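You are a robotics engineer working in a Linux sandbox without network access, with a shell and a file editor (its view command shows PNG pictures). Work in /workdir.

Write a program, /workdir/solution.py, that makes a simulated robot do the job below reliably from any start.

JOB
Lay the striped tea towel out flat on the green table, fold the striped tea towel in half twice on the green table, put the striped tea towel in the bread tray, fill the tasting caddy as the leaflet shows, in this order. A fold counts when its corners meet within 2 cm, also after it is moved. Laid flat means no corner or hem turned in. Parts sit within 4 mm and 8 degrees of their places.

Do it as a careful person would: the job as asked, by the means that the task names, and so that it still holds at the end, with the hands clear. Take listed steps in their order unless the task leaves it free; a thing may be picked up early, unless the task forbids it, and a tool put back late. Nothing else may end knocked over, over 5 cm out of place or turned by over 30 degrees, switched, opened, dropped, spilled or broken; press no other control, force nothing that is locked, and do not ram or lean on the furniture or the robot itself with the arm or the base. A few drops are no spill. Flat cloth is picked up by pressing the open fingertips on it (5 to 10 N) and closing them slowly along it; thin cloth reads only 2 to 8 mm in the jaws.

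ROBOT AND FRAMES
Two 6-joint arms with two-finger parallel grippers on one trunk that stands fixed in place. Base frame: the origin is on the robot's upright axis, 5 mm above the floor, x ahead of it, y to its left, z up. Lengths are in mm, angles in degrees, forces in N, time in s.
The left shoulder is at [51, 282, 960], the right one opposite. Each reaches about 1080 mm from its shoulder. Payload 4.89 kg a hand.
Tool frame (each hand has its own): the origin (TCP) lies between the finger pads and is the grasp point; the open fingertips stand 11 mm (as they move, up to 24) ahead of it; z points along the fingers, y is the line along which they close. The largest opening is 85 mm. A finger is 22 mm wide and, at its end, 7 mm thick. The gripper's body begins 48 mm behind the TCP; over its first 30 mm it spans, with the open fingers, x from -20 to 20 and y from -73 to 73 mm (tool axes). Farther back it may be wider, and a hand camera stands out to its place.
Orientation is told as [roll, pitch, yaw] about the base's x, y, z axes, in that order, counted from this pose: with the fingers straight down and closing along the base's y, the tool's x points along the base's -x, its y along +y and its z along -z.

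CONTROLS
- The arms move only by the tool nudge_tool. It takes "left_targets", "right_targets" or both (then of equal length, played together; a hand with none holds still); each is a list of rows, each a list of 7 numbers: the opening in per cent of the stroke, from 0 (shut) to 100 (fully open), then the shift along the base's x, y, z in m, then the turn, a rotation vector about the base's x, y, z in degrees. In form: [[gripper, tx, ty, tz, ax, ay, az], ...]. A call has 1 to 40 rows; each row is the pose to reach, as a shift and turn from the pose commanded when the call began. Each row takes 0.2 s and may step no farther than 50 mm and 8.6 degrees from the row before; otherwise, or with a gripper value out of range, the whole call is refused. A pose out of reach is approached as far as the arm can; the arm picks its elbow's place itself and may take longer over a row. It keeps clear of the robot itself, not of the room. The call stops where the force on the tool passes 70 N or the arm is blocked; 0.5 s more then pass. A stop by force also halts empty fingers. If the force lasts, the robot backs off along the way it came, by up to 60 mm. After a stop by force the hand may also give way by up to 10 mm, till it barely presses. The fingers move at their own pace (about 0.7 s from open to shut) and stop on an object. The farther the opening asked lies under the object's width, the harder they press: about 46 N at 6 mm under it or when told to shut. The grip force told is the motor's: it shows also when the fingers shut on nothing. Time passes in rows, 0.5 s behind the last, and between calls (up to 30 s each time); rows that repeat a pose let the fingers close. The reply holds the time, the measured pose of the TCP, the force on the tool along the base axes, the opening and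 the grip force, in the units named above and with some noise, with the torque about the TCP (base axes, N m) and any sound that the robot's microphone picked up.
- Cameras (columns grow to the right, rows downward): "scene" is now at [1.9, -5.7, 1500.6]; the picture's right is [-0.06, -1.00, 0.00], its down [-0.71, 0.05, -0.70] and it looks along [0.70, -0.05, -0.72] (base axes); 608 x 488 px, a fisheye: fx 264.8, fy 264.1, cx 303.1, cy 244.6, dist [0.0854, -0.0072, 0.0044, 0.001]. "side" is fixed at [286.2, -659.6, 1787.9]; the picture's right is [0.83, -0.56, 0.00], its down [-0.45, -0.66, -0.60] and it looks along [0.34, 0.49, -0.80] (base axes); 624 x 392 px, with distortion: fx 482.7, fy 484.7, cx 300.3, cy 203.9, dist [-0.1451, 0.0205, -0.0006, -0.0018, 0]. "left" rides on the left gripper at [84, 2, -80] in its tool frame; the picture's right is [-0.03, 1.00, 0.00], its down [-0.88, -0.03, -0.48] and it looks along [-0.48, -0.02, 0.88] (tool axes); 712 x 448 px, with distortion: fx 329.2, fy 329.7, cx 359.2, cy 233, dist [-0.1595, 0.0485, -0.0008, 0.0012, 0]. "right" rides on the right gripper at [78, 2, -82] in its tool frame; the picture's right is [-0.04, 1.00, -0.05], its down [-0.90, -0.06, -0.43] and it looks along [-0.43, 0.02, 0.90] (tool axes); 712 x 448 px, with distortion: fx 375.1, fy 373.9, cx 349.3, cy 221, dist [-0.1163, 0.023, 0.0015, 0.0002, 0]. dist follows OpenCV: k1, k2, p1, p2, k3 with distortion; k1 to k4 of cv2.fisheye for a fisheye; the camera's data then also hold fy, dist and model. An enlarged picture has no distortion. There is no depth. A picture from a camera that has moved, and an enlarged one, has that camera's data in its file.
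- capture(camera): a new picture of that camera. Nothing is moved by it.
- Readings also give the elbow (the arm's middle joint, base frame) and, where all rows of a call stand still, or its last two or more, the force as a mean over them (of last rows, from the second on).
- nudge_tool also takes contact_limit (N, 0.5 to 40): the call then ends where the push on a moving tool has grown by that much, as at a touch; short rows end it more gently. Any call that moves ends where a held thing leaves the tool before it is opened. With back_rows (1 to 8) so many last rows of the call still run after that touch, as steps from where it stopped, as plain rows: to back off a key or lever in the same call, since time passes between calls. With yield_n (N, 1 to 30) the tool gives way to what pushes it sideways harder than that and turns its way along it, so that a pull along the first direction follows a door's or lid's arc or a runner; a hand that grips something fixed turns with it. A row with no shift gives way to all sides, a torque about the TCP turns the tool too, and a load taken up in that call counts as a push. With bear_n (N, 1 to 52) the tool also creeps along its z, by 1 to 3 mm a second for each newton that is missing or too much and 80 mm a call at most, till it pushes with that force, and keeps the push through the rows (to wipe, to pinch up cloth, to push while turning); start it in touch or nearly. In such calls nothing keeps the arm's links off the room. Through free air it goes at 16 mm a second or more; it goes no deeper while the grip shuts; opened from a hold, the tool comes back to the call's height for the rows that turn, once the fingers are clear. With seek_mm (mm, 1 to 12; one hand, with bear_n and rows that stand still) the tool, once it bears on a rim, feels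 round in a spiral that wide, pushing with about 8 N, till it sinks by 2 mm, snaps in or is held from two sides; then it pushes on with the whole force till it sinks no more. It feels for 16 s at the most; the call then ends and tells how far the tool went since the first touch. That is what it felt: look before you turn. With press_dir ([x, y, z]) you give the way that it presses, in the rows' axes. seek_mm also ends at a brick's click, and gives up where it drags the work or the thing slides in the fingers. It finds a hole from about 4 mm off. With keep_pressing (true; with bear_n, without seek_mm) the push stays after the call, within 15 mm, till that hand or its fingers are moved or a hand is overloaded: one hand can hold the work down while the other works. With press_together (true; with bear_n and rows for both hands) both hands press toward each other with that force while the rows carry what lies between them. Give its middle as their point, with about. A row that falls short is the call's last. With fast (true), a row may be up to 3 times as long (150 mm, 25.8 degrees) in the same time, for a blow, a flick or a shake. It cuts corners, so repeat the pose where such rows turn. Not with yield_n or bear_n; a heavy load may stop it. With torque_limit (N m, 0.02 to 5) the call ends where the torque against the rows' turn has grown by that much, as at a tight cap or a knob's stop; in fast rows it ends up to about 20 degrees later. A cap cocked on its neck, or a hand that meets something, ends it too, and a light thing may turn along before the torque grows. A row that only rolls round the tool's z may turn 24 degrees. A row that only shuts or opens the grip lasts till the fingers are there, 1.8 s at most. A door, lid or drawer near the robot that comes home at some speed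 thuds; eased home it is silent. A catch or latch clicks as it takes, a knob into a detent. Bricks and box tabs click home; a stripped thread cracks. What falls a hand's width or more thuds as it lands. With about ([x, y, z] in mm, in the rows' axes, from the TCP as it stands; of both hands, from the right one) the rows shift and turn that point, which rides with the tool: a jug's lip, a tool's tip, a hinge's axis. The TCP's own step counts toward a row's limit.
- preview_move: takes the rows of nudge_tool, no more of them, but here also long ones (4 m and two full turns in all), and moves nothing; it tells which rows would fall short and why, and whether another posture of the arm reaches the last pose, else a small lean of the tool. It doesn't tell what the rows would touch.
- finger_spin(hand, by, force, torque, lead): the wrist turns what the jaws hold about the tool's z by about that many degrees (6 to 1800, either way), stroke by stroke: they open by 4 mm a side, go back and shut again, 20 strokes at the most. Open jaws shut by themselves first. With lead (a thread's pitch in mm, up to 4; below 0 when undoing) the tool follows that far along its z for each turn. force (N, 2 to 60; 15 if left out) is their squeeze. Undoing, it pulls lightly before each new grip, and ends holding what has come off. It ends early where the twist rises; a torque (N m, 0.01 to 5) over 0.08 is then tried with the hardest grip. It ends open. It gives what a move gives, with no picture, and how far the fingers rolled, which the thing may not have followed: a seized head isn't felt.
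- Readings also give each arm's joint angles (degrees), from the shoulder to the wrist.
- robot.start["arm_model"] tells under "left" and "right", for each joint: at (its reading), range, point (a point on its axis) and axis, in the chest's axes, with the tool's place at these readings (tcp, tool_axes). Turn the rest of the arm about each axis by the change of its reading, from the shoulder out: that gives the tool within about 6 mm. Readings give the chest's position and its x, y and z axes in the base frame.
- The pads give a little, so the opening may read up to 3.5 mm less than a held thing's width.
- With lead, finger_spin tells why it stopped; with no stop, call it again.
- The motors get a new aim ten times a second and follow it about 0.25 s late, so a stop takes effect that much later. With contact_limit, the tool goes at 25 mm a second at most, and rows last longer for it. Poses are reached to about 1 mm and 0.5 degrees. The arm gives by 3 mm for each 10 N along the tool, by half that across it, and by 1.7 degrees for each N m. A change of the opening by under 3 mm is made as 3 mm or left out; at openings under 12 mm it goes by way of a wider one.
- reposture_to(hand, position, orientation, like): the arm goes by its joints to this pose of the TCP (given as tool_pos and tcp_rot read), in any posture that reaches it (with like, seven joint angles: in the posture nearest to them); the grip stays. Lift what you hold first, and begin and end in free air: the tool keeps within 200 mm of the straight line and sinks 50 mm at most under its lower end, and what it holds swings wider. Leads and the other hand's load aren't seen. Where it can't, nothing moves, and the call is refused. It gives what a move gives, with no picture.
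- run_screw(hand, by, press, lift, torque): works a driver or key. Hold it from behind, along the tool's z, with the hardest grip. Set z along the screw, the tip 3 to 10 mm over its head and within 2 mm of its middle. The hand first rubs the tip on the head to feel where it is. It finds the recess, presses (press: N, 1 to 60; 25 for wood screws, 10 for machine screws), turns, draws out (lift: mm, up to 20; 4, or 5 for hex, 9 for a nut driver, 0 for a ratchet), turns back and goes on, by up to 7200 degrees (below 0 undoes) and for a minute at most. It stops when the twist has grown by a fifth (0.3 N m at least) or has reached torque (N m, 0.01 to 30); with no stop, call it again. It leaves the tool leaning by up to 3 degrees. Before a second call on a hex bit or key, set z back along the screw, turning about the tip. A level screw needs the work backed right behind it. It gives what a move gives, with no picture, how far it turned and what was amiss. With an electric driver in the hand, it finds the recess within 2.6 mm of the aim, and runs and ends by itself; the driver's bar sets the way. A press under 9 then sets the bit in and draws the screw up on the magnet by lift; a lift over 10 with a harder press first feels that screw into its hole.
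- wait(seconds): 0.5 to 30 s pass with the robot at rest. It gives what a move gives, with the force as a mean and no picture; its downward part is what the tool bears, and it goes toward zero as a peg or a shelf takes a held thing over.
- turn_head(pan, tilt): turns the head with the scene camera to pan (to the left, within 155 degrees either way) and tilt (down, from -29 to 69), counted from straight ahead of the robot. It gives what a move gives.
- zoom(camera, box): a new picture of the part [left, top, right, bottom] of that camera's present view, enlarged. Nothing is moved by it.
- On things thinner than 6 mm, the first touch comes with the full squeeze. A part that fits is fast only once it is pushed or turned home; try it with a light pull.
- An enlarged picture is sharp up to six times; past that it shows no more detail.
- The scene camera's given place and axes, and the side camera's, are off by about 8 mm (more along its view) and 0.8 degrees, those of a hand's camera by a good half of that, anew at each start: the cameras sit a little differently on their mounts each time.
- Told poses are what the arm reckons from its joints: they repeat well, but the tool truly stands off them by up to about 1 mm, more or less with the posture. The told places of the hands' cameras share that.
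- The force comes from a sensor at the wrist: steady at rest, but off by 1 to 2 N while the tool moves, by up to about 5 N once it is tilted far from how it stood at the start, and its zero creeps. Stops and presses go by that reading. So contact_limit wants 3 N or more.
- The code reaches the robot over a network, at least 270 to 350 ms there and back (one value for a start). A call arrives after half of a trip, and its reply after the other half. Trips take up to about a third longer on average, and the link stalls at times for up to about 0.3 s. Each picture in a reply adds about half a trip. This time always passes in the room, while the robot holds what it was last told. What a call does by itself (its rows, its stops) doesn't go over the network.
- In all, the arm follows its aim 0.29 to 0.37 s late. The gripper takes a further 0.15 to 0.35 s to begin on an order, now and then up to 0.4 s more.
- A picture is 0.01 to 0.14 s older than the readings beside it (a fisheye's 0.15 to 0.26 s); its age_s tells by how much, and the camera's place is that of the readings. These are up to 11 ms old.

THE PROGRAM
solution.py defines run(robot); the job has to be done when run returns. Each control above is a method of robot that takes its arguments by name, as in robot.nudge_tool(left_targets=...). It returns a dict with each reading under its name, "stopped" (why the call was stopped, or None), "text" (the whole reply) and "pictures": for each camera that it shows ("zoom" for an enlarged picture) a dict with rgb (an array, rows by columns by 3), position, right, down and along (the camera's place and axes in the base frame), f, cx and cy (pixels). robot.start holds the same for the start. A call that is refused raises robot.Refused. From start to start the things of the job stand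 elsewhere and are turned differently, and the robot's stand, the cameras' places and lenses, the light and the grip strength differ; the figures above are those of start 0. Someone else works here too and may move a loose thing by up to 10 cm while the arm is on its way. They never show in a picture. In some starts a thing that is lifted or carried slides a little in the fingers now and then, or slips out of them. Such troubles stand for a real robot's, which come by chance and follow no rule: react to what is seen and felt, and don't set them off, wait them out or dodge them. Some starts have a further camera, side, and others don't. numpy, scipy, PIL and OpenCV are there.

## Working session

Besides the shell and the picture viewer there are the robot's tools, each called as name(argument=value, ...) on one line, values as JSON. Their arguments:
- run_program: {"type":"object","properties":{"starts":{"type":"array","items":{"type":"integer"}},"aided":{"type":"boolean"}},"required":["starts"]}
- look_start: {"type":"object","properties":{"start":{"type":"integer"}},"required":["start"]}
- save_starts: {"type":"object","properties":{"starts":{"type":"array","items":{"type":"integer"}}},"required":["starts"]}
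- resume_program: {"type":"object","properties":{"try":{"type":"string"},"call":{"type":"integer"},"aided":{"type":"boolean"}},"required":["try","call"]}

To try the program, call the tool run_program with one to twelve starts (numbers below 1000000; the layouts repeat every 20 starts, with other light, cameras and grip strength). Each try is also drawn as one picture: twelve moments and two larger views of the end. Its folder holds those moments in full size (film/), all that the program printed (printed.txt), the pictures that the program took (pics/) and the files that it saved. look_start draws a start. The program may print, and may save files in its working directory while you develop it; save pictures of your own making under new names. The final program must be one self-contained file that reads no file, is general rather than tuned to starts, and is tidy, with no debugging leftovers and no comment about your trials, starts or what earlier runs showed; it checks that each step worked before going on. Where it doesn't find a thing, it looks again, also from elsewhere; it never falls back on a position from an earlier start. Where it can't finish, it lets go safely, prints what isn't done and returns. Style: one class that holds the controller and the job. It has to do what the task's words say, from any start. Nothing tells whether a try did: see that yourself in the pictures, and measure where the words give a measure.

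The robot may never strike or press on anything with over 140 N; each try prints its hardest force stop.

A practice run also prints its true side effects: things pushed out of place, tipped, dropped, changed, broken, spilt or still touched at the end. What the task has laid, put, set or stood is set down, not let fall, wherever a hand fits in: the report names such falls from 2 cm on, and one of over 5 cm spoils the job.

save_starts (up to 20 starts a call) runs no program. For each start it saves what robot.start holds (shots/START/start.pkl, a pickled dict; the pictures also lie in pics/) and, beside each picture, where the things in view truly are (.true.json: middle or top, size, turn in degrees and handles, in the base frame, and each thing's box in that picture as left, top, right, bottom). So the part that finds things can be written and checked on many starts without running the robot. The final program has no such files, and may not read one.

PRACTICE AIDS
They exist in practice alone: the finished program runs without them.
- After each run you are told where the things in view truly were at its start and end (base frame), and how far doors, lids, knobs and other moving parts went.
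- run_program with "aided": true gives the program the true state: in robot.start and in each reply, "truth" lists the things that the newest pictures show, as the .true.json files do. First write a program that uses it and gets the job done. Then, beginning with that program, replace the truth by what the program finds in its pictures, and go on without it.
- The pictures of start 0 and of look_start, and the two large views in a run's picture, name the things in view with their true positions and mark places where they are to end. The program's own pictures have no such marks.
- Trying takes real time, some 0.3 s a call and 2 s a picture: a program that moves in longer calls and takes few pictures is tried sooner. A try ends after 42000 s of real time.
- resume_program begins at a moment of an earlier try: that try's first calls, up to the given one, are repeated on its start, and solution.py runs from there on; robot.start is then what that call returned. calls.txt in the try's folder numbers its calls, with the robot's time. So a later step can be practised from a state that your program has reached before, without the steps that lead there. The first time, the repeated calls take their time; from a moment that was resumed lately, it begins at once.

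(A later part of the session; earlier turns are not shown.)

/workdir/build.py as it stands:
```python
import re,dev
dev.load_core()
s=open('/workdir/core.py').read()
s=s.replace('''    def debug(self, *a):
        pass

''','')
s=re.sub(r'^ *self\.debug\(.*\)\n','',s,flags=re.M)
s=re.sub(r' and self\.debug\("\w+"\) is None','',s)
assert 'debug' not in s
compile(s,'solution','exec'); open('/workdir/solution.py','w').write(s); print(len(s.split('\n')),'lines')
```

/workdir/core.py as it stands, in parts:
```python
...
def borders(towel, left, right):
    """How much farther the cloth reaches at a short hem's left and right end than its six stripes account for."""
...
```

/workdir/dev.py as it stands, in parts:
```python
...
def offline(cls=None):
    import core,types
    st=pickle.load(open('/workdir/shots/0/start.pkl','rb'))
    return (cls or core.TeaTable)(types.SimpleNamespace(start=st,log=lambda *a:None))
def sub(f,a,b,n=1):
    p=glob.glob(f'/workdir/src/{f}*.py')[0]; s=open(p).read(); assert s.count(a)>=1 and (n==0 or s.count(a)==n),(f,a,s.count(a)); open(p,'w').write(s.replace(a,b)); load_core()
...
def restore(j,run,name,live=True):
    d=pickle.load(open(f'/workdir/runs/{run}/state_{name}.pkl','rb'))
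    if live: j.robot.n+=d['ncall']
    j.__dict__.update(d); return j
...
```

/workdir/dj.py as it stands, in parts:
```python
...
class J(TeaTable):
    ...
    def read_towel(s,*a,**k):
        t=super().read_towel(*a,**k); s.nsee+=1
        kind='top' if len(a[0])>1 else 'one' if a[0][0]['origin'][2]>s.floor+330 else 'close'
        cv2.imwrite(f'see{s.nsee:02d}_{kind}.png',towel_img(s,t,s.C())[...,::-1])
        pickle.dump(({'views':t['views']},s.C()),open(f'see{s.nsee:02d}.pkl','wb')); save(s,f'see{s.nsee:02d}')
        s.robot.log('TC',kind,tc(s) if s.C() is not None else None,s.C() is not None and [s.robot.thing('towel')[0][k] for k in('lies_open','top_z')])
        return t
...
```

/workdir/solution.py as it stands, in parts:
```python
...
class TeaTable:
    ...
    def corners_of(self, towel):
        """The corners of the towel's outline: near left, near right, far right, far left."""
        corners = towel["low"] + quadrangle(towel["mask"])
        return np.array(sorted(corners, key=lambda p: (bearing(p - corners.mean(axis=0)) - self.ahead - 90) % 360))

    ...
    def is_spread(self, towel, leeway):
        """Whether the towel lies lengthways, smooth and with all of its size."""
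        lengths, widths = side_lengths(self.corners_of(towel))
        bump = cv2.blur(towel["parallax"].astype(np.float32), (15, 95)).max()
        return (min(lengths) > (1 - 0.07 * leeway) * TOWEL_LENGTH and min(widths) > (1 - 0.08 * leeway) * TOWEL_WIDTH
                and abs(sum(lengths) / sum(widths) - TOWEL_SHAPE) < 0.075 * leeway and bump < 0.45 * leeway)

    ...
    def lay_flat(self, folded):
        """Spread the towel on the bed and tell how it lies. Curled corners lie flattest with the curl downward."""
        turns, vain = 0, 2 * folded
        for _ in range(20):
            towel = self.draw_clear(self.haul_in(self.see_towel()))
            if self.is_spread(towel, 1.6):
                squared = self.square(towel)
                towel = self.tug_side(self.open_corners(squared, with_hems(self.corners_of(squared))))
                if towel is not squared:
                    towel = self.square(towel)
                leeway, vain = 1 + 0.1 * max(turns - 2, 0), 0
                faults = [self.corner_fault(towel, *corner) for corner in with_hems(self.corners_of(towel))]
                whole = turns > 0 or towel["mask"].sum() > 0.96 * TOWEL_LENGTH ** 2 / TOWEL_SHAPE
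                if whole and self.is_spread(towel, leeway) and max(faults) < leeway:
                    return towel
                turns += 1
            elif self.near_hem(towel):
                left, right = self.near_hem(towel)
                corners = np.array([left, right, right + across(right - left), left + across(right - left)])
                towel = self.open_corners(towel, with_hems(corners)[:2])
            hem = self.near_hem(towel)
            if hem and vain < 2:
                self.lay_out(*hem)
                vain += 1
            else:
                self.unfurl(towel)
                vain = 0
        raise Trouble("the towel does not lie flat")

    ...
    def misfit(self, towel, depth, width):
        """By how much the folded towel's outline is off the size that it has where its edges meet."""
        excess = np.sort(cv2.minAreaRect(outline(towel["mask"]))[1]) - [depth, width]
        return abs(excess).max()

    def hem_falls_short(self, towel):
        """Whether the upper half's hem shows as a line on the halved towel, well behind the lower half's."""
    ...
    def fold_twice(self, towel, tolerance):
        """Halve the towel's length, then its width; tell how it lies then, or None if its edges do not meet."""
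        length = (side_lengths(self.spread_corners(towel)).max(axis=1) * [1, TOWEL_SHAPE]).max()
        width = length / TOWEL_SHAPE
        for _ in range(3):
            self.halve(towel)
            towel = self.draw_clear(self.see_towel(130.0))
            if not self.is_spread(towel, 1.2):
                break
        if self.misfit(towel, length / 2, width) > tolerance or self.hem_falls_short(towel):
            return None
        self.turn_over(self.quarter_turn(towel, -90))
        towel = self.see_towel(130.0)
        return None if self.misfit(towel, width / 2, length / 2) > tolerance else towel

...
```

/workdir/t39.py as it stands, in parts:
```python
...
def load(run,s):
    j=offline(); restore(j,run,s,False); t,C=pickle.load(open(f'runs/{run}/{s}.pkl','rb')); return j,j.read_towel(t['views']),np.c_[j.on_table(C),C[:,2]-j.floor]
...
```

```bash
cd /workdir && python3 - <<'EOF'
from dev import *
sub('r_towel','''                if whole and self.is_spread(towel, leeway) and max(faults) < leeway:
''','''                hems_down = borders(towel, *self.corners_of(towel)[:2]).min() > -6.5 * max(turns, 1)
                if whole and hems_down and self.is_spread(towel, leeway) and max(faults) < leeway:
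''')
sub('s_fold','''        if self.misfit(towel, length / 2, width) > tolerance or self.hem_falls_short(towel):
''','''        askew = borders(towel, *self.corners_of(towel)[:2])[0] > tolerance - 3
        if askew or self.misfit(towel, length / 2, width) > tolerance or self.hem_falls_short(towel):
''')
EOF
python3 build.py && python3 lint.py solution.py | grep -v "unused local"; cp solution.py final_086.py; rm -rf src_086; cp -r src src_086; diff final_084.py final_086.py
cat > t96.py <<'EOF'
# borders() must never raise, whatever shape the towel has
from dj import *
import warnings; warnings.simplefilter('error')
n=0
for run in ('073_start103','073_start58','059_start74'):
    for f in sorted(glob.glob(f'runs/{run}/see*.pkl'))[::2]:
        name=os.path.basename(f)[:-4]; j=restore(offline(),run,name,False); j.neighbours=0.
        t=j.read_towel(pickle.load(open(f,'rb'))[0]['views'])
        if t['red'].sum()>1000: borders(t,*j.corners_of(t)[:2]); n+=1
c=j.corners_of(t); print(n,borders(t,c[0],c[0]))
EOF
timeout 500 python3 t96.py
```

```text
2306 lines
unused globals {'run'}
missing set() unused {'work', '__init__'}
long []
653a654,669
> def borders(towel, left, right):
>     """How much farther the cloth reaches at a short hem's left and right end than its six stripes account for."""
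>     along = unit(right - left)
>     cloth, red = (np.mean([along_line(towel, layer, left - 25 * along + inward, right + 25 * along + inward)[1]
>                            for inward in np.outer(range(8, 45, 3), across(along))], axis=0) for layer in ("mask", "red"))
>     labels, count = ndimage.label(ndimage.binary_opening(red > 0.3, iterations=2))
>     if count != 6:
>         return np.zeros(2)
>     stripes = np.ravel(ndimage.center_of_mass(red, labels, range(1, 7))) + 0.5
>     first, last = 50 - cloth[:50].sum(), len(cloth) - 50 + cloth[-50:].sum()
>     red_left = stripes[0] - first < last - stripes[-1]
>     inner = stripes[1:] if red_left else stripes[:-1]
>     middle = inner.mean() - (STRIPE_WIDTH if red_left else -STRIPE_WIDTH) / 2
>     return np.array([middle - first, last - middle]) - 3 * np.diff(inner).mean()
> 
> 
1958c1974,1975
<                 if whole and self.is_spread(towel, leeway) and max(faults) < leeway:
---
>                 hems_down = borders(towel, *self.corners_of(towel)[:2]).min() > -6.5 * max(turns, 1)
>                 if whole and hems_down and self.is_spread(towel, leeway) and max(faults) < leeway:
2108c2125,2126
<         if self.misfit(towel, length / 2, width) > tolerance or self.hem_falls_short(towel):
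---
>         askew = borders(towel, *self.corners_of(towel)[:2])[0] > tolerance - 3
>         if askew or self.misfit(towel, length / 2, width) > tolerance or self.hem_falls_short(towel):
103 [0. 0.]Exception ignored in: <_io.FileIO name='/workdir/shots/0/start.pkl' mode='rb' closefd=True>
Traceback (most recent call last):
  File "/workdir/dev.py", line 65, in offline
    st=pickle.load(open('/workdir/shots/0/start.pkl','rb'))
ResourceWarning: unclosed file <_io.BufferedReader name='/workdir/shots/0/start.pkl'>
Exception ignored in: <_io.FileIO name='/workdir/runs/073_start103/state_see01.pkl' mode='rb' closefd=True>
Traceback (most recent call last):
  File "/workdir/dev.py", line 91, in restore
    d=pickle.load(open(f'/workdir/runs/{run}/state_{name}.pkl','rb'))
ResourceWarning: unclosed file <_io.BufferedReader name='/workdir/runs/073_start103/state_see01.pkl'>
Exception ignored in: <_io.FileIO name='runs/073_start103/see01.pkl' mode='rb' closefd=True>
Traceback (most recent call last):
  File "/workdir/t96.py", line 8, in <module>
    t=j.read_towel(pickle.load(open(f,'rb'))[0]['views'])
ResourceWarning: unclosed file <_io.BufferedReader name='runs/073_start103/see01.pkl'>
Exception ignored in: <_io.FileIO name='/workdir/shots/0/start.pkl' mode='rb' closefd=True>
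Traceback (most recent call last):
  File "/workdir/dev.py", line 65, in offline
    st=pickle.load(open('/workdir/shots/0/start.pkl','rb'))
ResourceWarning: unclosed file <_io.BufferedReader name='/workdir/shots/0/start.pkl'>
Exception ignored in: <_io.FileIO name='/workdir/runs/073_start103/state_see03.pkl' mode='rb' closefd=True>
Traceback (most recent call last):
  File "/workdir/dev.py", line 91, in restore
    d=pickle.load(open(f'/workdir/runs/{run}/state_{name}.pkl','rb'))
ResourceWarning: unclosed file <_io.BufferedReader name='/workdir/runs/073_start103/state_see03.pkl'>
Exception ignored in: <_io.FileIO name='runs/073_start103/see03.pkl' mode='rb' closefd=True>
Traceback (most recent call last):
  File "/workdir/t96.py", line 8, in <module>
    t=j.read_towel(pickle.load(open(f,'rb'))[0]['views'])
ResourceWarning: unclosed file <_io.BufferedReader name='runs/073_start103/see03.pkl'>
Exception ignored in: <_io.FileIO name='/workdir/shots/0/start.pkl' mode='rb' closefd=True>
Traceback (most recent call last):
  File "/workdir/dev.py", line 65, in offline
    st=pickle.load(open('/workdir/shots/0/start.pkl','rb'))
ResourceWarning: unclosed file <_io.BufferedReader name='/workdir/shots/0/start.pkl'>
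Exception ignored in: <_io.FileIO name='/workdir/runs/073_start103/state_see06.pkl' mode='rb' closefd=True>
Traceback (most recent call last):
  File "/workdir/dev.py", line 91, in restore
    d=pickle.load(open(f'/workdir/runs/{run}/state_{name}.pkl','rb'))
ResourceWarning: unclosed file <_io.BufferedReader name='/workdir/runs/073_start103/state_see06.pkl'>
Exception ignored in: <_io.FileIO name='runs/073_start103/see06.pkl' mode='rb' closefd=True>
Traceback (most recent call last):
  File "/workdir/t96.py", line 8, in <module>
    t=j.read_towel(pickle.load(open(f,'rb'))[0]['views'])
ResourceWarning: unclosed file <_io.BufferedReader name='runs/073_start103/see06.pkl'>
Exception ignored in: <_io.FileIO name='/workdir/shots/0/start.pkl' mode='rb' closefd=True>
Traceback (most recent call last):
  File "/workdir/dev.py", line 65, in offline
    st=pickle.load(open('/workdir/shots/0/start.pkl','rb'))
ResourceWarning: unclosed file <_io.BufferedReader name='/workdir/shots/0/start.pkl'>
Exception ignored in: <_io.FileIO name='/workdir/runs/073_start103/state_see09.pkl' mode='rb' closefd=True>
Traceback (most recent call last):
  File "/workdir/dev.py", line 91, in restore
    d=pickle.load(open(f'/workdir/runs/{run}/state_{name}.pkl','rb'))
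ResourceWarning: unclosed file <_io.BufferedReader name='/workdir/runs/073_start103/state_see09.pkl'>
Exception ignored in: <_io.FileIO name='runs/073_start103/see09.pkl' mode='rb' closefd=True>
Traceback (most recent call last):
  File "/workdir/t96.py", line 8, in <module>
    t=j.read_towel(pickle.load(open(f,'rb'))[0]['views'])
ResourceWarning: unclosed file <_io.BufferedReader name='runs/073_start103/see09.pkl'>
Exception ignored in: <_io.FileIO name='/workdir/shots/0/start.pkl' mode='rb' closefd=True>
Traceback (most recent call last):
  File "/workdir/dev.py", line 65, in offline
    st=pickle.load(open('/workdir/shots/0/start.pkl','rb'))
ResourceWarning: unclosed file <_io.BufferedReader name='/workdir/shots/0/start.pkl'>
Exception ignored in: <_io.FileIO name='/workdir/runs/073_start103/state_see11.pkl' mode='rb' closefd=True>
Traceback (most recent call last):
  File "/workdir/dev.py", line 91, in restore
    d=pickle.load(open(f'/workdir/runs/{run}/state_{name}.pkl','rb'))
ResourceWarning: unclosed file <_io.BufferedReader name='/workdir/runs/073_start103/state_see11.pkl'>
Exception ignored in: <_io.FileIO name='runs/073_start103/see11.pkl' mode='rb' closefd=True>
Traceback (most recent call last):
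  File "/workdir/t96.py", line 8, in <module>
    t=j.read_towel(pickle.load(open(f,'rb'))[0]['views'])
ResourceWarning: unclosed file <_io.BufferedReader name='runs/073_start103/see11.pkl'>
Exception ignored in: <_io.FileIO name='/workdir/shots/0/start.pkl' mode='rb' closefd=True>
Traceback (most recent call last):
  File "/workdir/dev.py", line 65, in offline
    st=pickle.load(open('/workdir/shots/0/start.pkl','rb'))
ResourceWarning: unclosed file <_io.BufferedReader name='/workdir/shots/0/start.pkl'>
Exception ignored in: <_io.FileIO name='/workdir/runs/073_start103/state_see13.pkl' mode='rb' closefd=True>
Traceback (most recent call last):
  File "/workdir/dev.py", line 91, in restore
    d=pickle.load(open(f'/workdir/runs/{run}/state_{name}.pkl','rb'))
ResourceWarning: unclosed file <_io.BufferedReader name='/workdir/runs/073_start103/state_see13.pkl'>
Exception ignored in: <_io.FileIO name='runs/073_start103/see13.pkl' mode='rb' closefd=True>
Traceback (most recent call last):
  File "/workdir/t96.py", line 8, in <module>
    t=j.read_towel(pickle.load(open(f,'rb'))[0]['views'])
ResourceWarning: unclosed file <_io.BufferedReader name='runs/073_start103/see13.pkl'>
Exception ignored in: <_io.FileIO name='/workdir/shots/0/start.pkl' mode='rb' closefd=True>
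Traceback (most recent call last):
  File "/workdir/dev.py", line 65, in offline
    st=pickle.load(open('/workdir/shots/0/start.pkl','rb'))
ResourceWarning: unclosed file <_io.BufferedReader name='/workdir/shots/0/start.pkl'>
Exception ignored in: <_io.FileIO name='/workdir/runs/073_start103/state_see15.pkl' mode='rb' closefd=True>
Traceback (most recent call last):
  File "/workdir/dev.py", line 91, in restore
    d=pickle.load(open(f'/workdir/runs/{run}/state_{name}.pkl','rb'))
ResourceWarning: unclosed file <_io.BufferedReader name='/workdir/runs/073_start103/state_see15.pkl'>
Exception ignored in: <_io.FileIO name='runs/073_start103/see15.pkl' mode='rb' closefd=True>
Traceback (most recent call last):
  File "/workdir/t96.py", line 8, in <module>
    t=j.read_towel(pickle.load(open(f,'rb'))[0]['views'])
ResourceWarning: unclosed file <_io.BufferedReader name='runs/073_start103/see15.pkl'>
Exception ignored in: <_io.FileIO name='/workdir/shots/0/start.pkl' mode='rb' closefd=True>
Traceback (most recent call last):
  File "/workdir/dev.py", line 65, in offline
    st=pickle.load(open('/workdir/shots/0/start.pkl','rb'))
ResourceWarning: unclosed file <_io.BufferedReader name='/workdir/shots/0/start.pkl'>
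Exception ignored in: <_io.FileIO name='/workdir/runs/073_start103/state_see17.pkl' mode='rb' closefd=True>
Traceback (most recent call last):
  File "/workdir/dev.py", line 91, in restore
    d=pickle.load(open(f'/workdir/runs/{run}/state_{name}.pkl','rb'))
ResourceWarning: unclosed file <_io.BufferedReader name='/workdir/runs/073_start103/state_see17.pkl'>
Exception ignored in: <_io.FileIO name='runs/073_start103/see17.pkl' mode='rb' closefd=True>
Traceback (most recent call last):
  File "/workdir/t96.py", line 8, in <module>
    t=j.read_towel(pickle.load(open(f,'rb'))[0]['views'])
ResourceWarning: unclosed file <_io.BufferedReader name='runs/073_start103/see17.pkl'>
Exception ignored in: <_io.FileIO name='/workdir/shots/0/start.pkl' mode='rb' closefd=True>
Traceback (most recent call last):
  File "/workdir/dev.py", line 65, in offline
    st=pickle.load(open('/workdir/shots/0/start.pkl','rb'))
ResourceWarning: unclosed file <_io.BufferedReader name='/workdir/shots/0/start.pkl'>
Exception ignored in: <_io.FileIO name='/workdir/runs/073_start103/state_see19.pkl' mode='rb' closefd=True>
Traceback (most recent call last):
  File "/workdir/dev.py", line 91, in restore
    d=pickle.load(open(f'/workdir/runs/{run}/state_{name}.pkl','rb'))
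ResourceWarning: unclosed file <_io.BufferedReader name='/workdir/runs/073_start103/state_see19.pkl'>
Exception ignored in: <_io.FileIO name='runs/073_start103/see19.pkl' mode='rb' closefd=True>
Traceback (most recent call last):
  File "/workdir/t96.py", line 8, in <module>
    t=j.read_towel(pickle.load(open(f,'rb'))[0]['views'])
ResourceWarning: unclosed file <_io.BufferedReader name='runs/073_start103/see19.pkl'>
Exception ignored in: <_io.FileIO name='/workdir/shots/0/start.pkl' mode='rb' closefd=True>
Traceback (most recent call last):
  File "/workdir/dev.py", line 65, in offline
    st=pickle.load(open('/workdir/shots/0/start.pkl','rb'))
ResourceWarning: unclosed file <_io.BufferedReader name='/workdir/shots/0/start.pkl'>
Exception ignored in: <_io.FileIO name='/workdir/runs/073_start103/state_see21.pkl' mode='rb' closefd=True>
Traceback (most recent call last):
  File "/workdir/dev.py", line 91, in restore
    d=pickle.load(open(f'/workdir/runs/{run}/state_{name}.pkl','rb'))
ResourceWarning: unclosed file <_io.BufferedReader name='/workdir/runs/073_start103/state_see21.pkl'>
Exception ignored in: <_io.FileIO name='runs/073_start103/see21.pkl' mode='rb' closefd=True>
Traceback (most recent call last):
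  File "/workdir/t96.py", line 8, in <module>
    t=j.read_towel(pickle.load(open(f,'rb'))[0]['views'])
ResourceWarning: unclosed file <_io.BufferedReader name='runs/073_start103/see21.pkl'>
Exception ignored in: <_io.FileIO name='/workdir/shots/0/start.pkl' mode='rb' closefd=True>
Traceback (most recent call last):
  File "/workdir/dev.py", line 65, in offline
    st=pickle.load(open('/workdir/shots/0/start.pkl','rb'))
ResourceWarning: unclosed file <_io.BufferedReader name='/workdir/shots/0/start.pkl'>
Exception ignored in: <_io.FileIO name='/workdir/runs/073_start103/state_see23.pkl' mode='rb' closefd=True>
Traceback (most recent call last):
  File "/workdir/dev.py", line 91, in restore
    d=pickle.load(open(f'/workdir/runs/{run}/state_{name}.pkl','rb'))
ResourceWarning: unclosed file <_io.BufferedReader name='/workdir/runs/073_start103/state_see23.pkl'>
Exception ignored in: <_io.FileIO name='runs/073_start103/see23.pkl' mode='rb' closefd=True>
Traceback (most recent call last):
  File "/workdir/t96.py", line 8, in <module>
    t=j.read_towel(pickle.load(open(f,'rb'))[0]['views'])
ResourceWarning: unclosed file <_io.BufferedReader name='runs/073_start103/see23.pkl'>
Exception ignored in: <_io.FileIO name='/workdir/shots/0/start.pkl' mode='rb' closefd=True>
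Traceback (most recent call last):
  File "/workdir/dev.py", line 65, in offline
    st=pickle.load(open('/workdir/shots/0/start.pkl','rb'))
ResourceWarning: unclosed file <_io.BufferedReader name='/workdir/shots/0/start.pkl'>
Exception ignored in: <_io.FileIO name='/workdir/runs/073_start103/state_see25.pkl' mode='rb' closefd=True>
Traceback (most recent call last):
  File "/workdir/dev.py", line 91, in restore
    d=pickle.load(open(f'/workdir/runs/{run}/state_{name}.pkl','rb'))
ResourceWarning: unclosed file <_io.BufferedReader name='/workdir/runs/073_start103/state_see25.pkl'>
Exception ignored in: <_io.FileIO name='runs/073_start103/see25.pkl' mode='rb' closefd=True>
Traceback (most recent call last):
  File "/workdir/t96.py", line 8, in <module>
    t=j.read_towel(pickle.load(open(f,'rb'))[0]['views'])
ResourceWarning: unclosed file <_io.BufferedReader name='runs/073_start103/see25.pkl'>
Exception ignored in: <_io.FileIO name='/workdir/shots/0/start.pkl' mode='rb' closefd=True>
Traceback (most recent call last):
  File "/workdir/dev.py", line 65, in offline
    st=pickle.load(open('/workdir/shots/0/start.pkl','rb'))
ResourceWarning: unclosed file <_io.BufferedReader name='/workdir/shots/0/start.pkl'>
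Exception ignored in: <_io.FileIO name='/workdir/runs/073_start58/state_see01.pkl' mode='rb' closefd=True>
Traceback (most recent call last):
  File "/workdir/dev.py", line 91, in restore
    d=pickle.load(open(f'/workdir/runs/{run}/state_{name}.pkl','rb'))
ResourceWarning: unclosed file <_io.BufferedReader name='/workdir/runs/073_start58/state_see01.pkl'>
Exception ignored in: <_io.FileIO name='runs/073_start58/see01.pkl' mode='rb' closefd=True>
Traceback (most recent call last):
  File "/workdir/t96.py", line 8, in <module>
    t=j.read_towel(pickle.load(open(f,'rb'))[0]['views'])
ResourceWarning: unclosed file <_io.BufferedReader name='runs/073_start58/see01.pkl'>
Exception ignored in: <_io.FileIO name='/workdir/shots/0/start.pkl' mode='rb' closefd=True>
Traceback (most recent call last):
  File "/workdir/dev.py", line 65, in offline
    st=pickle.load(open('/workdir/shots/0/start.pkl','rb'))
ResourceWarning: unclosed file <_io.BufferedReader name='/workdir/shots/0/start.pkl'>
Exception ignored in: <_io.FileIO name='/workdir/runs/073_start58/state_see03.pkl' mode='rb' closefd=True>
Traceback (most recent call last):
  File "/workdir/dev.py", line 91, in restore
    d=pickle.load(open(f'/workdir/runs/{run}/state_{name}.pkl','rb'))
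ResourceWarning: unclosed file <_io.BufferedReader name='/workdir/runs/073_start58/state_see03.pkl'>
Exception ignored in: <_io.FileIO name='runs/073_start58/see03.pkl' mode='rb' closefd=True>
Traceback (most recent call last):
  File "/workdir/t96.py", line 8, in <module>
    t=j.read_towel(pickle.load(open(f,'rb'))[0]['views'])
ResourceWarning: unclosed file <_io.BufferedReader name='runs/073_start58/see03.pkl'>
Exception ignored in: <_io.FileIO name='/workdir/shots/0/start.pkl' mode='rb' closefd=True>
Traceback (most recent call last):
  File "/workdir/dev.py", line 65, in offline
< truncated lines 214-1332 >
...call last):
  File "/workdir/t96.py", line 8, in <module>
    t=j.read_towel(pickle.load(open(f,'rb'))[0]['views'])
ResourceWarning: unclosed file <_io.BufferedReader name='runs/059_start74/see32.pkl'>
Exception ignored in: <_io.FileIO name='/workdir/shots/0/start.pkl' mode='rb' closefd=True>
Traceback (most recent call last):
  File "/workdir/dev.py", line 65, in offline
    st=pickle.load(open('/workdir/shots/0/start.pkl','rb'))
ResourceWarning: unclosed file <_io.BufferedReader name='/workdir/shots/0/start.pkl'>
Exception ignored in: <_io.FileIO name='/workdir/runs/059_start74/state_see34.pkl' mode='rb' closefd=True>
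Traceback (most recent call last):
  File "/workdir/dev.py", line 91, in restore
    d=pickle.load(open(f'/workdir/runs/{run}/state_{name}.pkl','rb'))
ResourceWarning: unclosed file <_io.BufferedReader name='/workdir/runs/059_start74/state_see34.pkl'>
Exception ignored in: <_io.FileIO name='runs/059_start74/see34.pkl' mode='rb' closefd=True>
Traceback (most recent call last):
  File "/workdir/t96.py", line 8, in <module>
    t=j.read_towel(pickle.load(open(f,'rb'))[0]['views'])
ResourceWarning: unclosed file <_io.BufferedReader name='runs/059_start74/see34.pkl'>
Exception ignored in: <_io.FileIO name='/workdir/shots/0/start.pkl' mode='rb' closefd=True>
Traceback (most recent call last):
  File "/workdir/dev.py", line 65, in offline
    st=pickle.load(open('/workdir/shots/0/start.pkl','rb'))
ResourceWarning: unclosed file <_io.BufferedReader name='/workdir/shots/0/start.pkl'>
Exception ignored in: <_io.FileIO name='/workdir/runs/059_start74/state_see36.pkl' mode='rb' closefd=True>
Traceback (most recent call last):
  File "/workdir/dev.py", line 91, in restore
    d=pickle.load(open(f'/workdir/runs/{run}/state_{name}.pkl','rb'))
ResourceWarning: unclosed file <_io.BufferedReader name='/workdir/runs/059_start74/state_see36.pkl'>
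Exception ignored in: <_io.FileIO name='runs/059_start74/see36.pkl' mode='rb' closefd=True>
Traceback (most recent call last):
  File "/workdir/t96.py", line 8, in <module>
    t=j.read_towel(pickle.load(open(f,'rb'))[0]['views'])
ResourceWarning: unclosed file <_io.BufferedReader name='runs/059_start74/see36.pkl'>
Exception ignored in: <_io.FileIO name='/workdir/shots/0/start.pkl' mode='rb' closefd=True>
Traceback (most recent call last):
  File "/workdir/dev.py", line 65, in offline
    st=pickle.load(open('/workdir/shots/0/start.pkl','rb'))
ResourceWarning: unclosed file <_io.BufferedReader name='/workdir/shots/0/start.pkl'>
Exception ignored in: <_io.FileIO name='/workdir/runs/059_start74/state_see38.pkl' mode='rb' closefd=True>
Traceback (most recent call last):
  File "/workdir/dev.py", line 91, in restore
    d=pickle.load(open(f'/workdir/runs/{run}/state_{name}.pkl','rb'))
ResourceWarning: unclosed file <_io.BufferedReader name='/workdir/runs/059_start74/state_see38.pkl'>
Exception ignored in: <_io.FileIO name='runs/059_start74/see38.pkl' mode='rb' closefd=True>
Traceback (most recent call last):
  File "/workdir/t96.py", line 8, in <module>
    t=j.read_towel(pickle.load(open(f,'rb'))[0]['views'])
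ResourceWarning: unclosed file <_io.BufferedReader name='runs/059_start74/see38.pkl'>
Exception ignored in: <_io.FileIO name='/workdir/shots/0/start.pkl' mode='rb' closefd=True>
Traceback (most recent call last):
  File "/workdir/dev.py", line 65, in offline
    st=pickle.load(open('/workdir/shots/0/start.pkl','rb'))
ResourceWarning: unclosed file <_io.BufferedReader name='/workdir/shots/0/start.pkl'>
Exception ignored in: <_io.FileIO name='/workdir/runs/059_start74/state_see40.pkl' mode='rb' closefd=True>
Traceback (most recent call last):
  File "/workdir/dev.py", line 91, in restore
    d=pickle.load(open(f'/workdir/runs/{run}/state_{name}.pkl','rb'))
ResourceWarning: unclosed file <_io.BufferedReader name='/workdir/runs/059_start74/state_see40.pkl'>
Exception ignored in: <_io.FileIO name='runs/059_start74/see40.pkl' mode='rb' closefd=True>
Traceback (most recent call last):
  File "/workdir/t96.py", line 8, in <module>
    t=j.read_towel(pickle.load(open(f,'rb'))[0]['views'])
ResourceWarning: unclosed file <_io.BufferedReader name='runs/059_start74/see40.pkl'>
Exception ignored in: <_io.FileIO name='/workdir/shots/0/start.pkl' mode='rb' closefd=True>
Traceback (most recent call last):
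  File "/workdir/dev.py", line 65, in offline
    st=pickle.load(open('/workdir/shots/0/start.pkl','rb'))
ResourceWarning: unclosed file <_io.BufferedReader name='/workdir/shots/0/start.pkl'>
Exception ignored in: <_io.FileIO name='/workdir/runs/059_start74/state_see42.pkl' mode='rb' closefd=True>
Traceback (most recent call last):
  File "/workdir/dev.py", line 91, in restore
    d=pickle.load(open(f'/workdir/runs/{run}/state_{name}.pkl','rb'))
ResourceWarning: unclosed file <_io.BufferedReader name='/workdir/runs/059_start74/state_see42.pkl'>
Exception ignored in: <_io.FileIO name='runs/059_start74/see42.pkl' mode='rb' closefd=True>
Traceback (most recent call last):
  File "/workdir/t96.py", line 8, in <module>
    t=j.read_towel(pickle.load(open(f,'rb'))[0]['views'])
ResourceWarning: unclosed file <_io.BufferedReader name='runs/059_start74/see42.pkl'>
Exception ignored in: <_io.FileIO name='/workdir/shots/0/start.pkl' mode='rb' closefd=True>
Traceback (most recent call last):
  File "/workdir/dev.py", line 65, in offline
    st=pickle.load(open('/workdir/shots/0/start.pkl','rb'))
ResourceWarning: unclosed file <_io.BufferedReader name='/workdir/shots/0/start.pkl'>
Exception ignored in: <_io.FileIO name='/workdir/runs/059_start74/state_see45.pkl' mode='rb' closefd=True>
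Traceback (most recent call last):
  File "/workdir/dev.py", line 91, in restore
    d=pickle.load(open(f'/workdir/runs/{run}/state_{name}.pkl','rb'))
ResourceWarning: unclosed file <_io.BufferedReader name='/workdir/runs/059_start74/state_see45.pkl'>
Exception ignored in: <_io.FileIO name='runs/059_start74/see45.pkl' mode='rb' closefd=True>
Traceback (most recent call last):
  File "/workdir/t96.py", line 8, in <module>
    t=j.read_towel(pickle.load(open(f,'rb'))[0]['views'])
ResourceWarning: unclosed file <_io.BufferedReader name='runs/059_start74/see45.pkl'>
Exception ignored in: <_io.FileIO name='/workdir/shots/0/start.pkl' mode='rb' closefd=True>
Traceback (most recent call last):
  File "/workdir/dev.py", line 65, in offline
    st=pickle.load(open('/workdir/shots/0/start.pkl','rb'))
ResourceWarning: unclosed file <_io.BufferedReader name='/workdir/shots/0/start.pkl'>
Exception ignored in: <_io.FileIO name='/workdir/runs/059_start74/state_see47.pkl' mode='rb' closefd=True>
Traceback (most recent call last):
  File "/workdir/dev.py", line 91, in restore
    d=pickle.load(open(f'/workdir/runs/{run}/state_{name}.pkl','rb'))
ResourceWarning: unclosed file <_io.BufferedReader name='/workdir/runs/059_start74/state_see47.pkl'>
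Exception ignored in: <_io.FileIO name='runs/059_start74/see47.pkl' mode='rb' closefd=True>
Traceback (most recent call last):
  File "/workdir/t96.py", line 8, in <module>
    t=j.read_towel(pickle.load(open(f,'rb'))[0]['views'])
ResourceWarning: unclosed file <_io.BufferedReader name='runs/059_start74/see47.pkl'>
Exception ignored in: <_io.FileIO name='/workdir/shots/0/start.pkl' mode='rb' closefd=True>
Traceback (most recent call last):
  File "/workdir/dev.py", line 65, in offline
    st=pickle.load(open('/workdir/shots/0/start.pkl','rb'))
ResourceWarning: unclosed file <_io.BufferedReader name='/workdir/shots/0/start.pkl'>
Exception ignored in: <_io.FileIO name='/workdir/runs/059_start74/state_see49.pkl' mode='rb' closefd=True>
Traceback (most recent call last):
  File "/workdir/dev.py", line 91, in restore
    d=pickle.load(open(f'/workdir/runs/{run}/state_{name}.pkl','rb'))
ResourceWarning: unclosed file <_io.BufferedReader name='/workdir/runs/059_start74/state_see49.pkl'>
Exception ignored in: <_io.FileIO name='runs/059_start74/see49.pkl' mode='rb' closefd=True>
Traceback (most recent call last):
  File "/workdir/t96.py", line 8, in <module>
    t=j.read_towel(pickle.load(open(f,'rb'))[0]['views'])
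ResourceWarning: unclosed file <_io.BufferedReader name='runs/059_start74/see49.pkl'>
Exception ignored in: <_io.FileIO name='/workdir/shots/0/start.pkl' mode='rb' closefd=True>
Traceback (most recent call last):
  File "/workdir/dev.py", line 65, in offline
    st=pickle.load(open('/workdir/shots/0/start.pkl','rb'))
ResourceWarning: unclosed file <_io.BufferedReader name='/workdir/shots/0/start.pkl'>
Exception ignored in: <_io.FileIO name='/workdir/runs/059_start74/state_see51.pkl' mode='rb' closefd=True>
Traceback (most recent call last):
  File "/workdir/dev.py", line 91, in restore
    d=pickle.load(open(f'/workdir/runs/{run}/state_{name}.pkl','rb'))
ResourceWarning: unclosed file <_io.BufferedReader name='/workdir/runs/059_start74/state_see51.pkl'>
Exception ignored in: <_io.FileIO name='runs/059_start74/see51.pkl' mode='rb' closefd=True>
Traceback (most recent call last):
  File "/workdir/t96.py", line 8, in <module>
    t=j.read_towel(pickle.load(open(f,'rb'))[0]['views'])
ResourceWarning: unclosed file <_io.BufferedReader name='runs/059_start74/see51.pkl'>
Exception ignored in: <_io.FileIO name='/workdir/shots/0/start.pkl' mode='rb' closefd=True>
Traceback (most recent call last):
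  File "/workdir/dev.py", line 65, in offline
    st=pickle.load(open('/workdir/shots/0/start.pkl','rb'))
ResourceWarning: unclosed file <_io.BufferedReader name='/workdir/shots/0/start.pkl'>
Exception ignored in: <_io.FileIO name='/workdir/runs/059_start74/state_see53.pkl' mode='rb' closefd=True>
Traceback (most recent call last):
  File "/workdir/dev.py", line 91, in restore
    d=pickle.load(open(f'/workdir/runs/{run}/state_{name}.pkl','rb'))
ResourceWarning: unclosed file <_io.BufferedReader name='/workdir/runs/059_start74/state_see53.pkl'>
Exception ignored in: <_io.FileIO name='runs/059_start74/see53.pkl' mode='rb' closefd=True>
Traceback (most recent call last):
  File "/workdir/t96.py", line 8, in <module>
    t=j.read_towel(pickle.load(open(f,'rb'))[0]['views'])
ResourceWarning: unclosed file <_io.BufferedReader name='runs/059_start74/see53.pkl'>
Exception ignored in: <_io.FileIO name='/workdir/shots/0/start.pkl' mode='rb' closefd=True>
Traceback (most recent call last):
  File "/workdir/dev.py", line 65, in offline
    st=pickle.load(open('/workdir/shots/0/start.pkl','rb'))
ResourceWarning: unclosed file <_io.BufferedReader name='/workdir/shots/0/start.pkl'>
Exception ignored in: <_io.FileIO name='/workdir/runs/059_start74/state_see55.pkl' mode='rb' closefd=True>
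Traceback (most recent call last):
  File "/workdir/dev.py", line 91, in restore
    d=pickle.load(open(f'/workdir/runs/{run}/state_{name}.pkl','rb'))
ResourceWarning: unclosed file <_io.BufferedReader name='/workdir/runs/059_start74/state_see55.pkl'>
Exception ignored in: <_io.FileIO name='runs/059_start74/see55.pkl' mode='rb' closefd=True>
Traceback (most recent call last):
  File "/workdir/t96.py", line 8, in <module>
    t=j.read_towel(pickle.load(open(f,'rb'))[0]['views'])
ResourceWarning: unclosed file <_io.BufferedReader name='runs/059_start74/see55.pkl'>
Exception ignored in: <_io.FileIO name='/workdir/shots/0/start.pkl' mode='rb' closefd=True>
Traceback (most recent call last):
  File "/workdir/dev.py", line 65, in offline
    st=pickle.load(open('/workdir/shots/0/start.pkl','rb'))
ResourceWarning: unclosed file <_io.BufferedReader name='/workdir/shots/0/start.pkl'>
Exception ignored in: <_io.FileIO name='/workdir/runs/059_start74/state_see58.pkl' mode='rb' closefd=True>
Traceback (most recent call last):
  File "/workdir/dev.py", line 91, in restore
    d=pickle.load(open(f'/workdir/runs/{run}/state_{name}.pkl','rb'))
ResourceWarning: unclosed file <_io.BufferedReader name='/workdir/runs/059_start74/state_see58.pkl'>
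Exception ignored in: <_io.FileIO name='runs/059_start74/see58.pkl' mode='rb' closefd=True>
Traceback (most recent call last):
  File "/workdir/t96.py", line 8, in <module>
    t=j.read_towel(pickle.load(open(f,'rb'))[0]['views'])
ResourceWarning: unclosed file <_io.BufferedReader name='runs/059_start74/see58.pkl'>
Exception ignored in: <_io.FileIO name='/workdir/shots/0/start.pkl' mode='rb' closefd=True>
Traceback (most recent call last):
  File "/workdir/dev.py", line 65, in offline
    st=pickle.load(open('/workdir/shots/0/start.pkl','rb'))
ResourceWarning: unclosed file <_io.BufferedReader name='/workdir/shots/0/start.pkl'>
Exception ignored in: <_io.FileIO name='/workdir/runs/059_start74/state_see60.pkl' mode='rb' closefd=True>
Traceback (most recent call last):
  File "/workdir/dev.py", line 91, in restore
    d=pickle.load(open(f'/workdir/runs/{run}/state_{name}.pkl','rb'))
ResourceWarning: unclosed file <_io.BufferedReader name='/workdir/runs/059_start74/state_see60.pkl'>
Exception ignored in: <_io.FileIO name='runs/059_start74/see60.pkl' mode='rb' closefd=True>
Traceback (most recent call last):
  File "/workdir/t96.py", line 8, in <module>
    t=j.read_towel(pickle.load(open(f,'rb'))[0]['views'])
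ResourceWarning: unclosed file <_io.BufferedReader name='runs/059_start74/see60.pkl'>
Exception ignored in: <_io.FileIO name='/workdir/shots/0/start.pkl' mode='rb' closefd=True>
Traceback (most recent call last):
  File "/workdir/dev.py", line 65, in offline
    st=pickle.load(open('/workdir/shots/0/start.pkl','rb'))
ResourceWarning: unclosed file <_io.BufferedReader name='/workdir/shots/0/start.pkl'>
Exception ignored in: <_io.FileIO name='/workdir/runs/059_start74/state_see65.pkl' mode='rb' closefd=True>
Traceback (most recent call last):
  File "/workdir/dev.py", line 91, in restore
    d=pickle.load(open(f'/workdir/runs/{run}/state_{name}.pkl','rb'))
ResourceWarning: unclosed file <_io.BufferedReader name='/workdir/runs/059_start74/state_see65.pkl'>
Exception ignored in: <_io.FileIO name='runs/059_start74/see65.pkl' mode='rb' closefd=True>
Traceback (most recent call last):
  File "/workdir/t96.py", line 8, in <module>
    t=j.read_towel(pickle.load(open(f,'rb'))[0]['views'])
ResourceWarning: unclosed file <_io.BufferedReader name='runs/059_start74/see65.pkl'>
```

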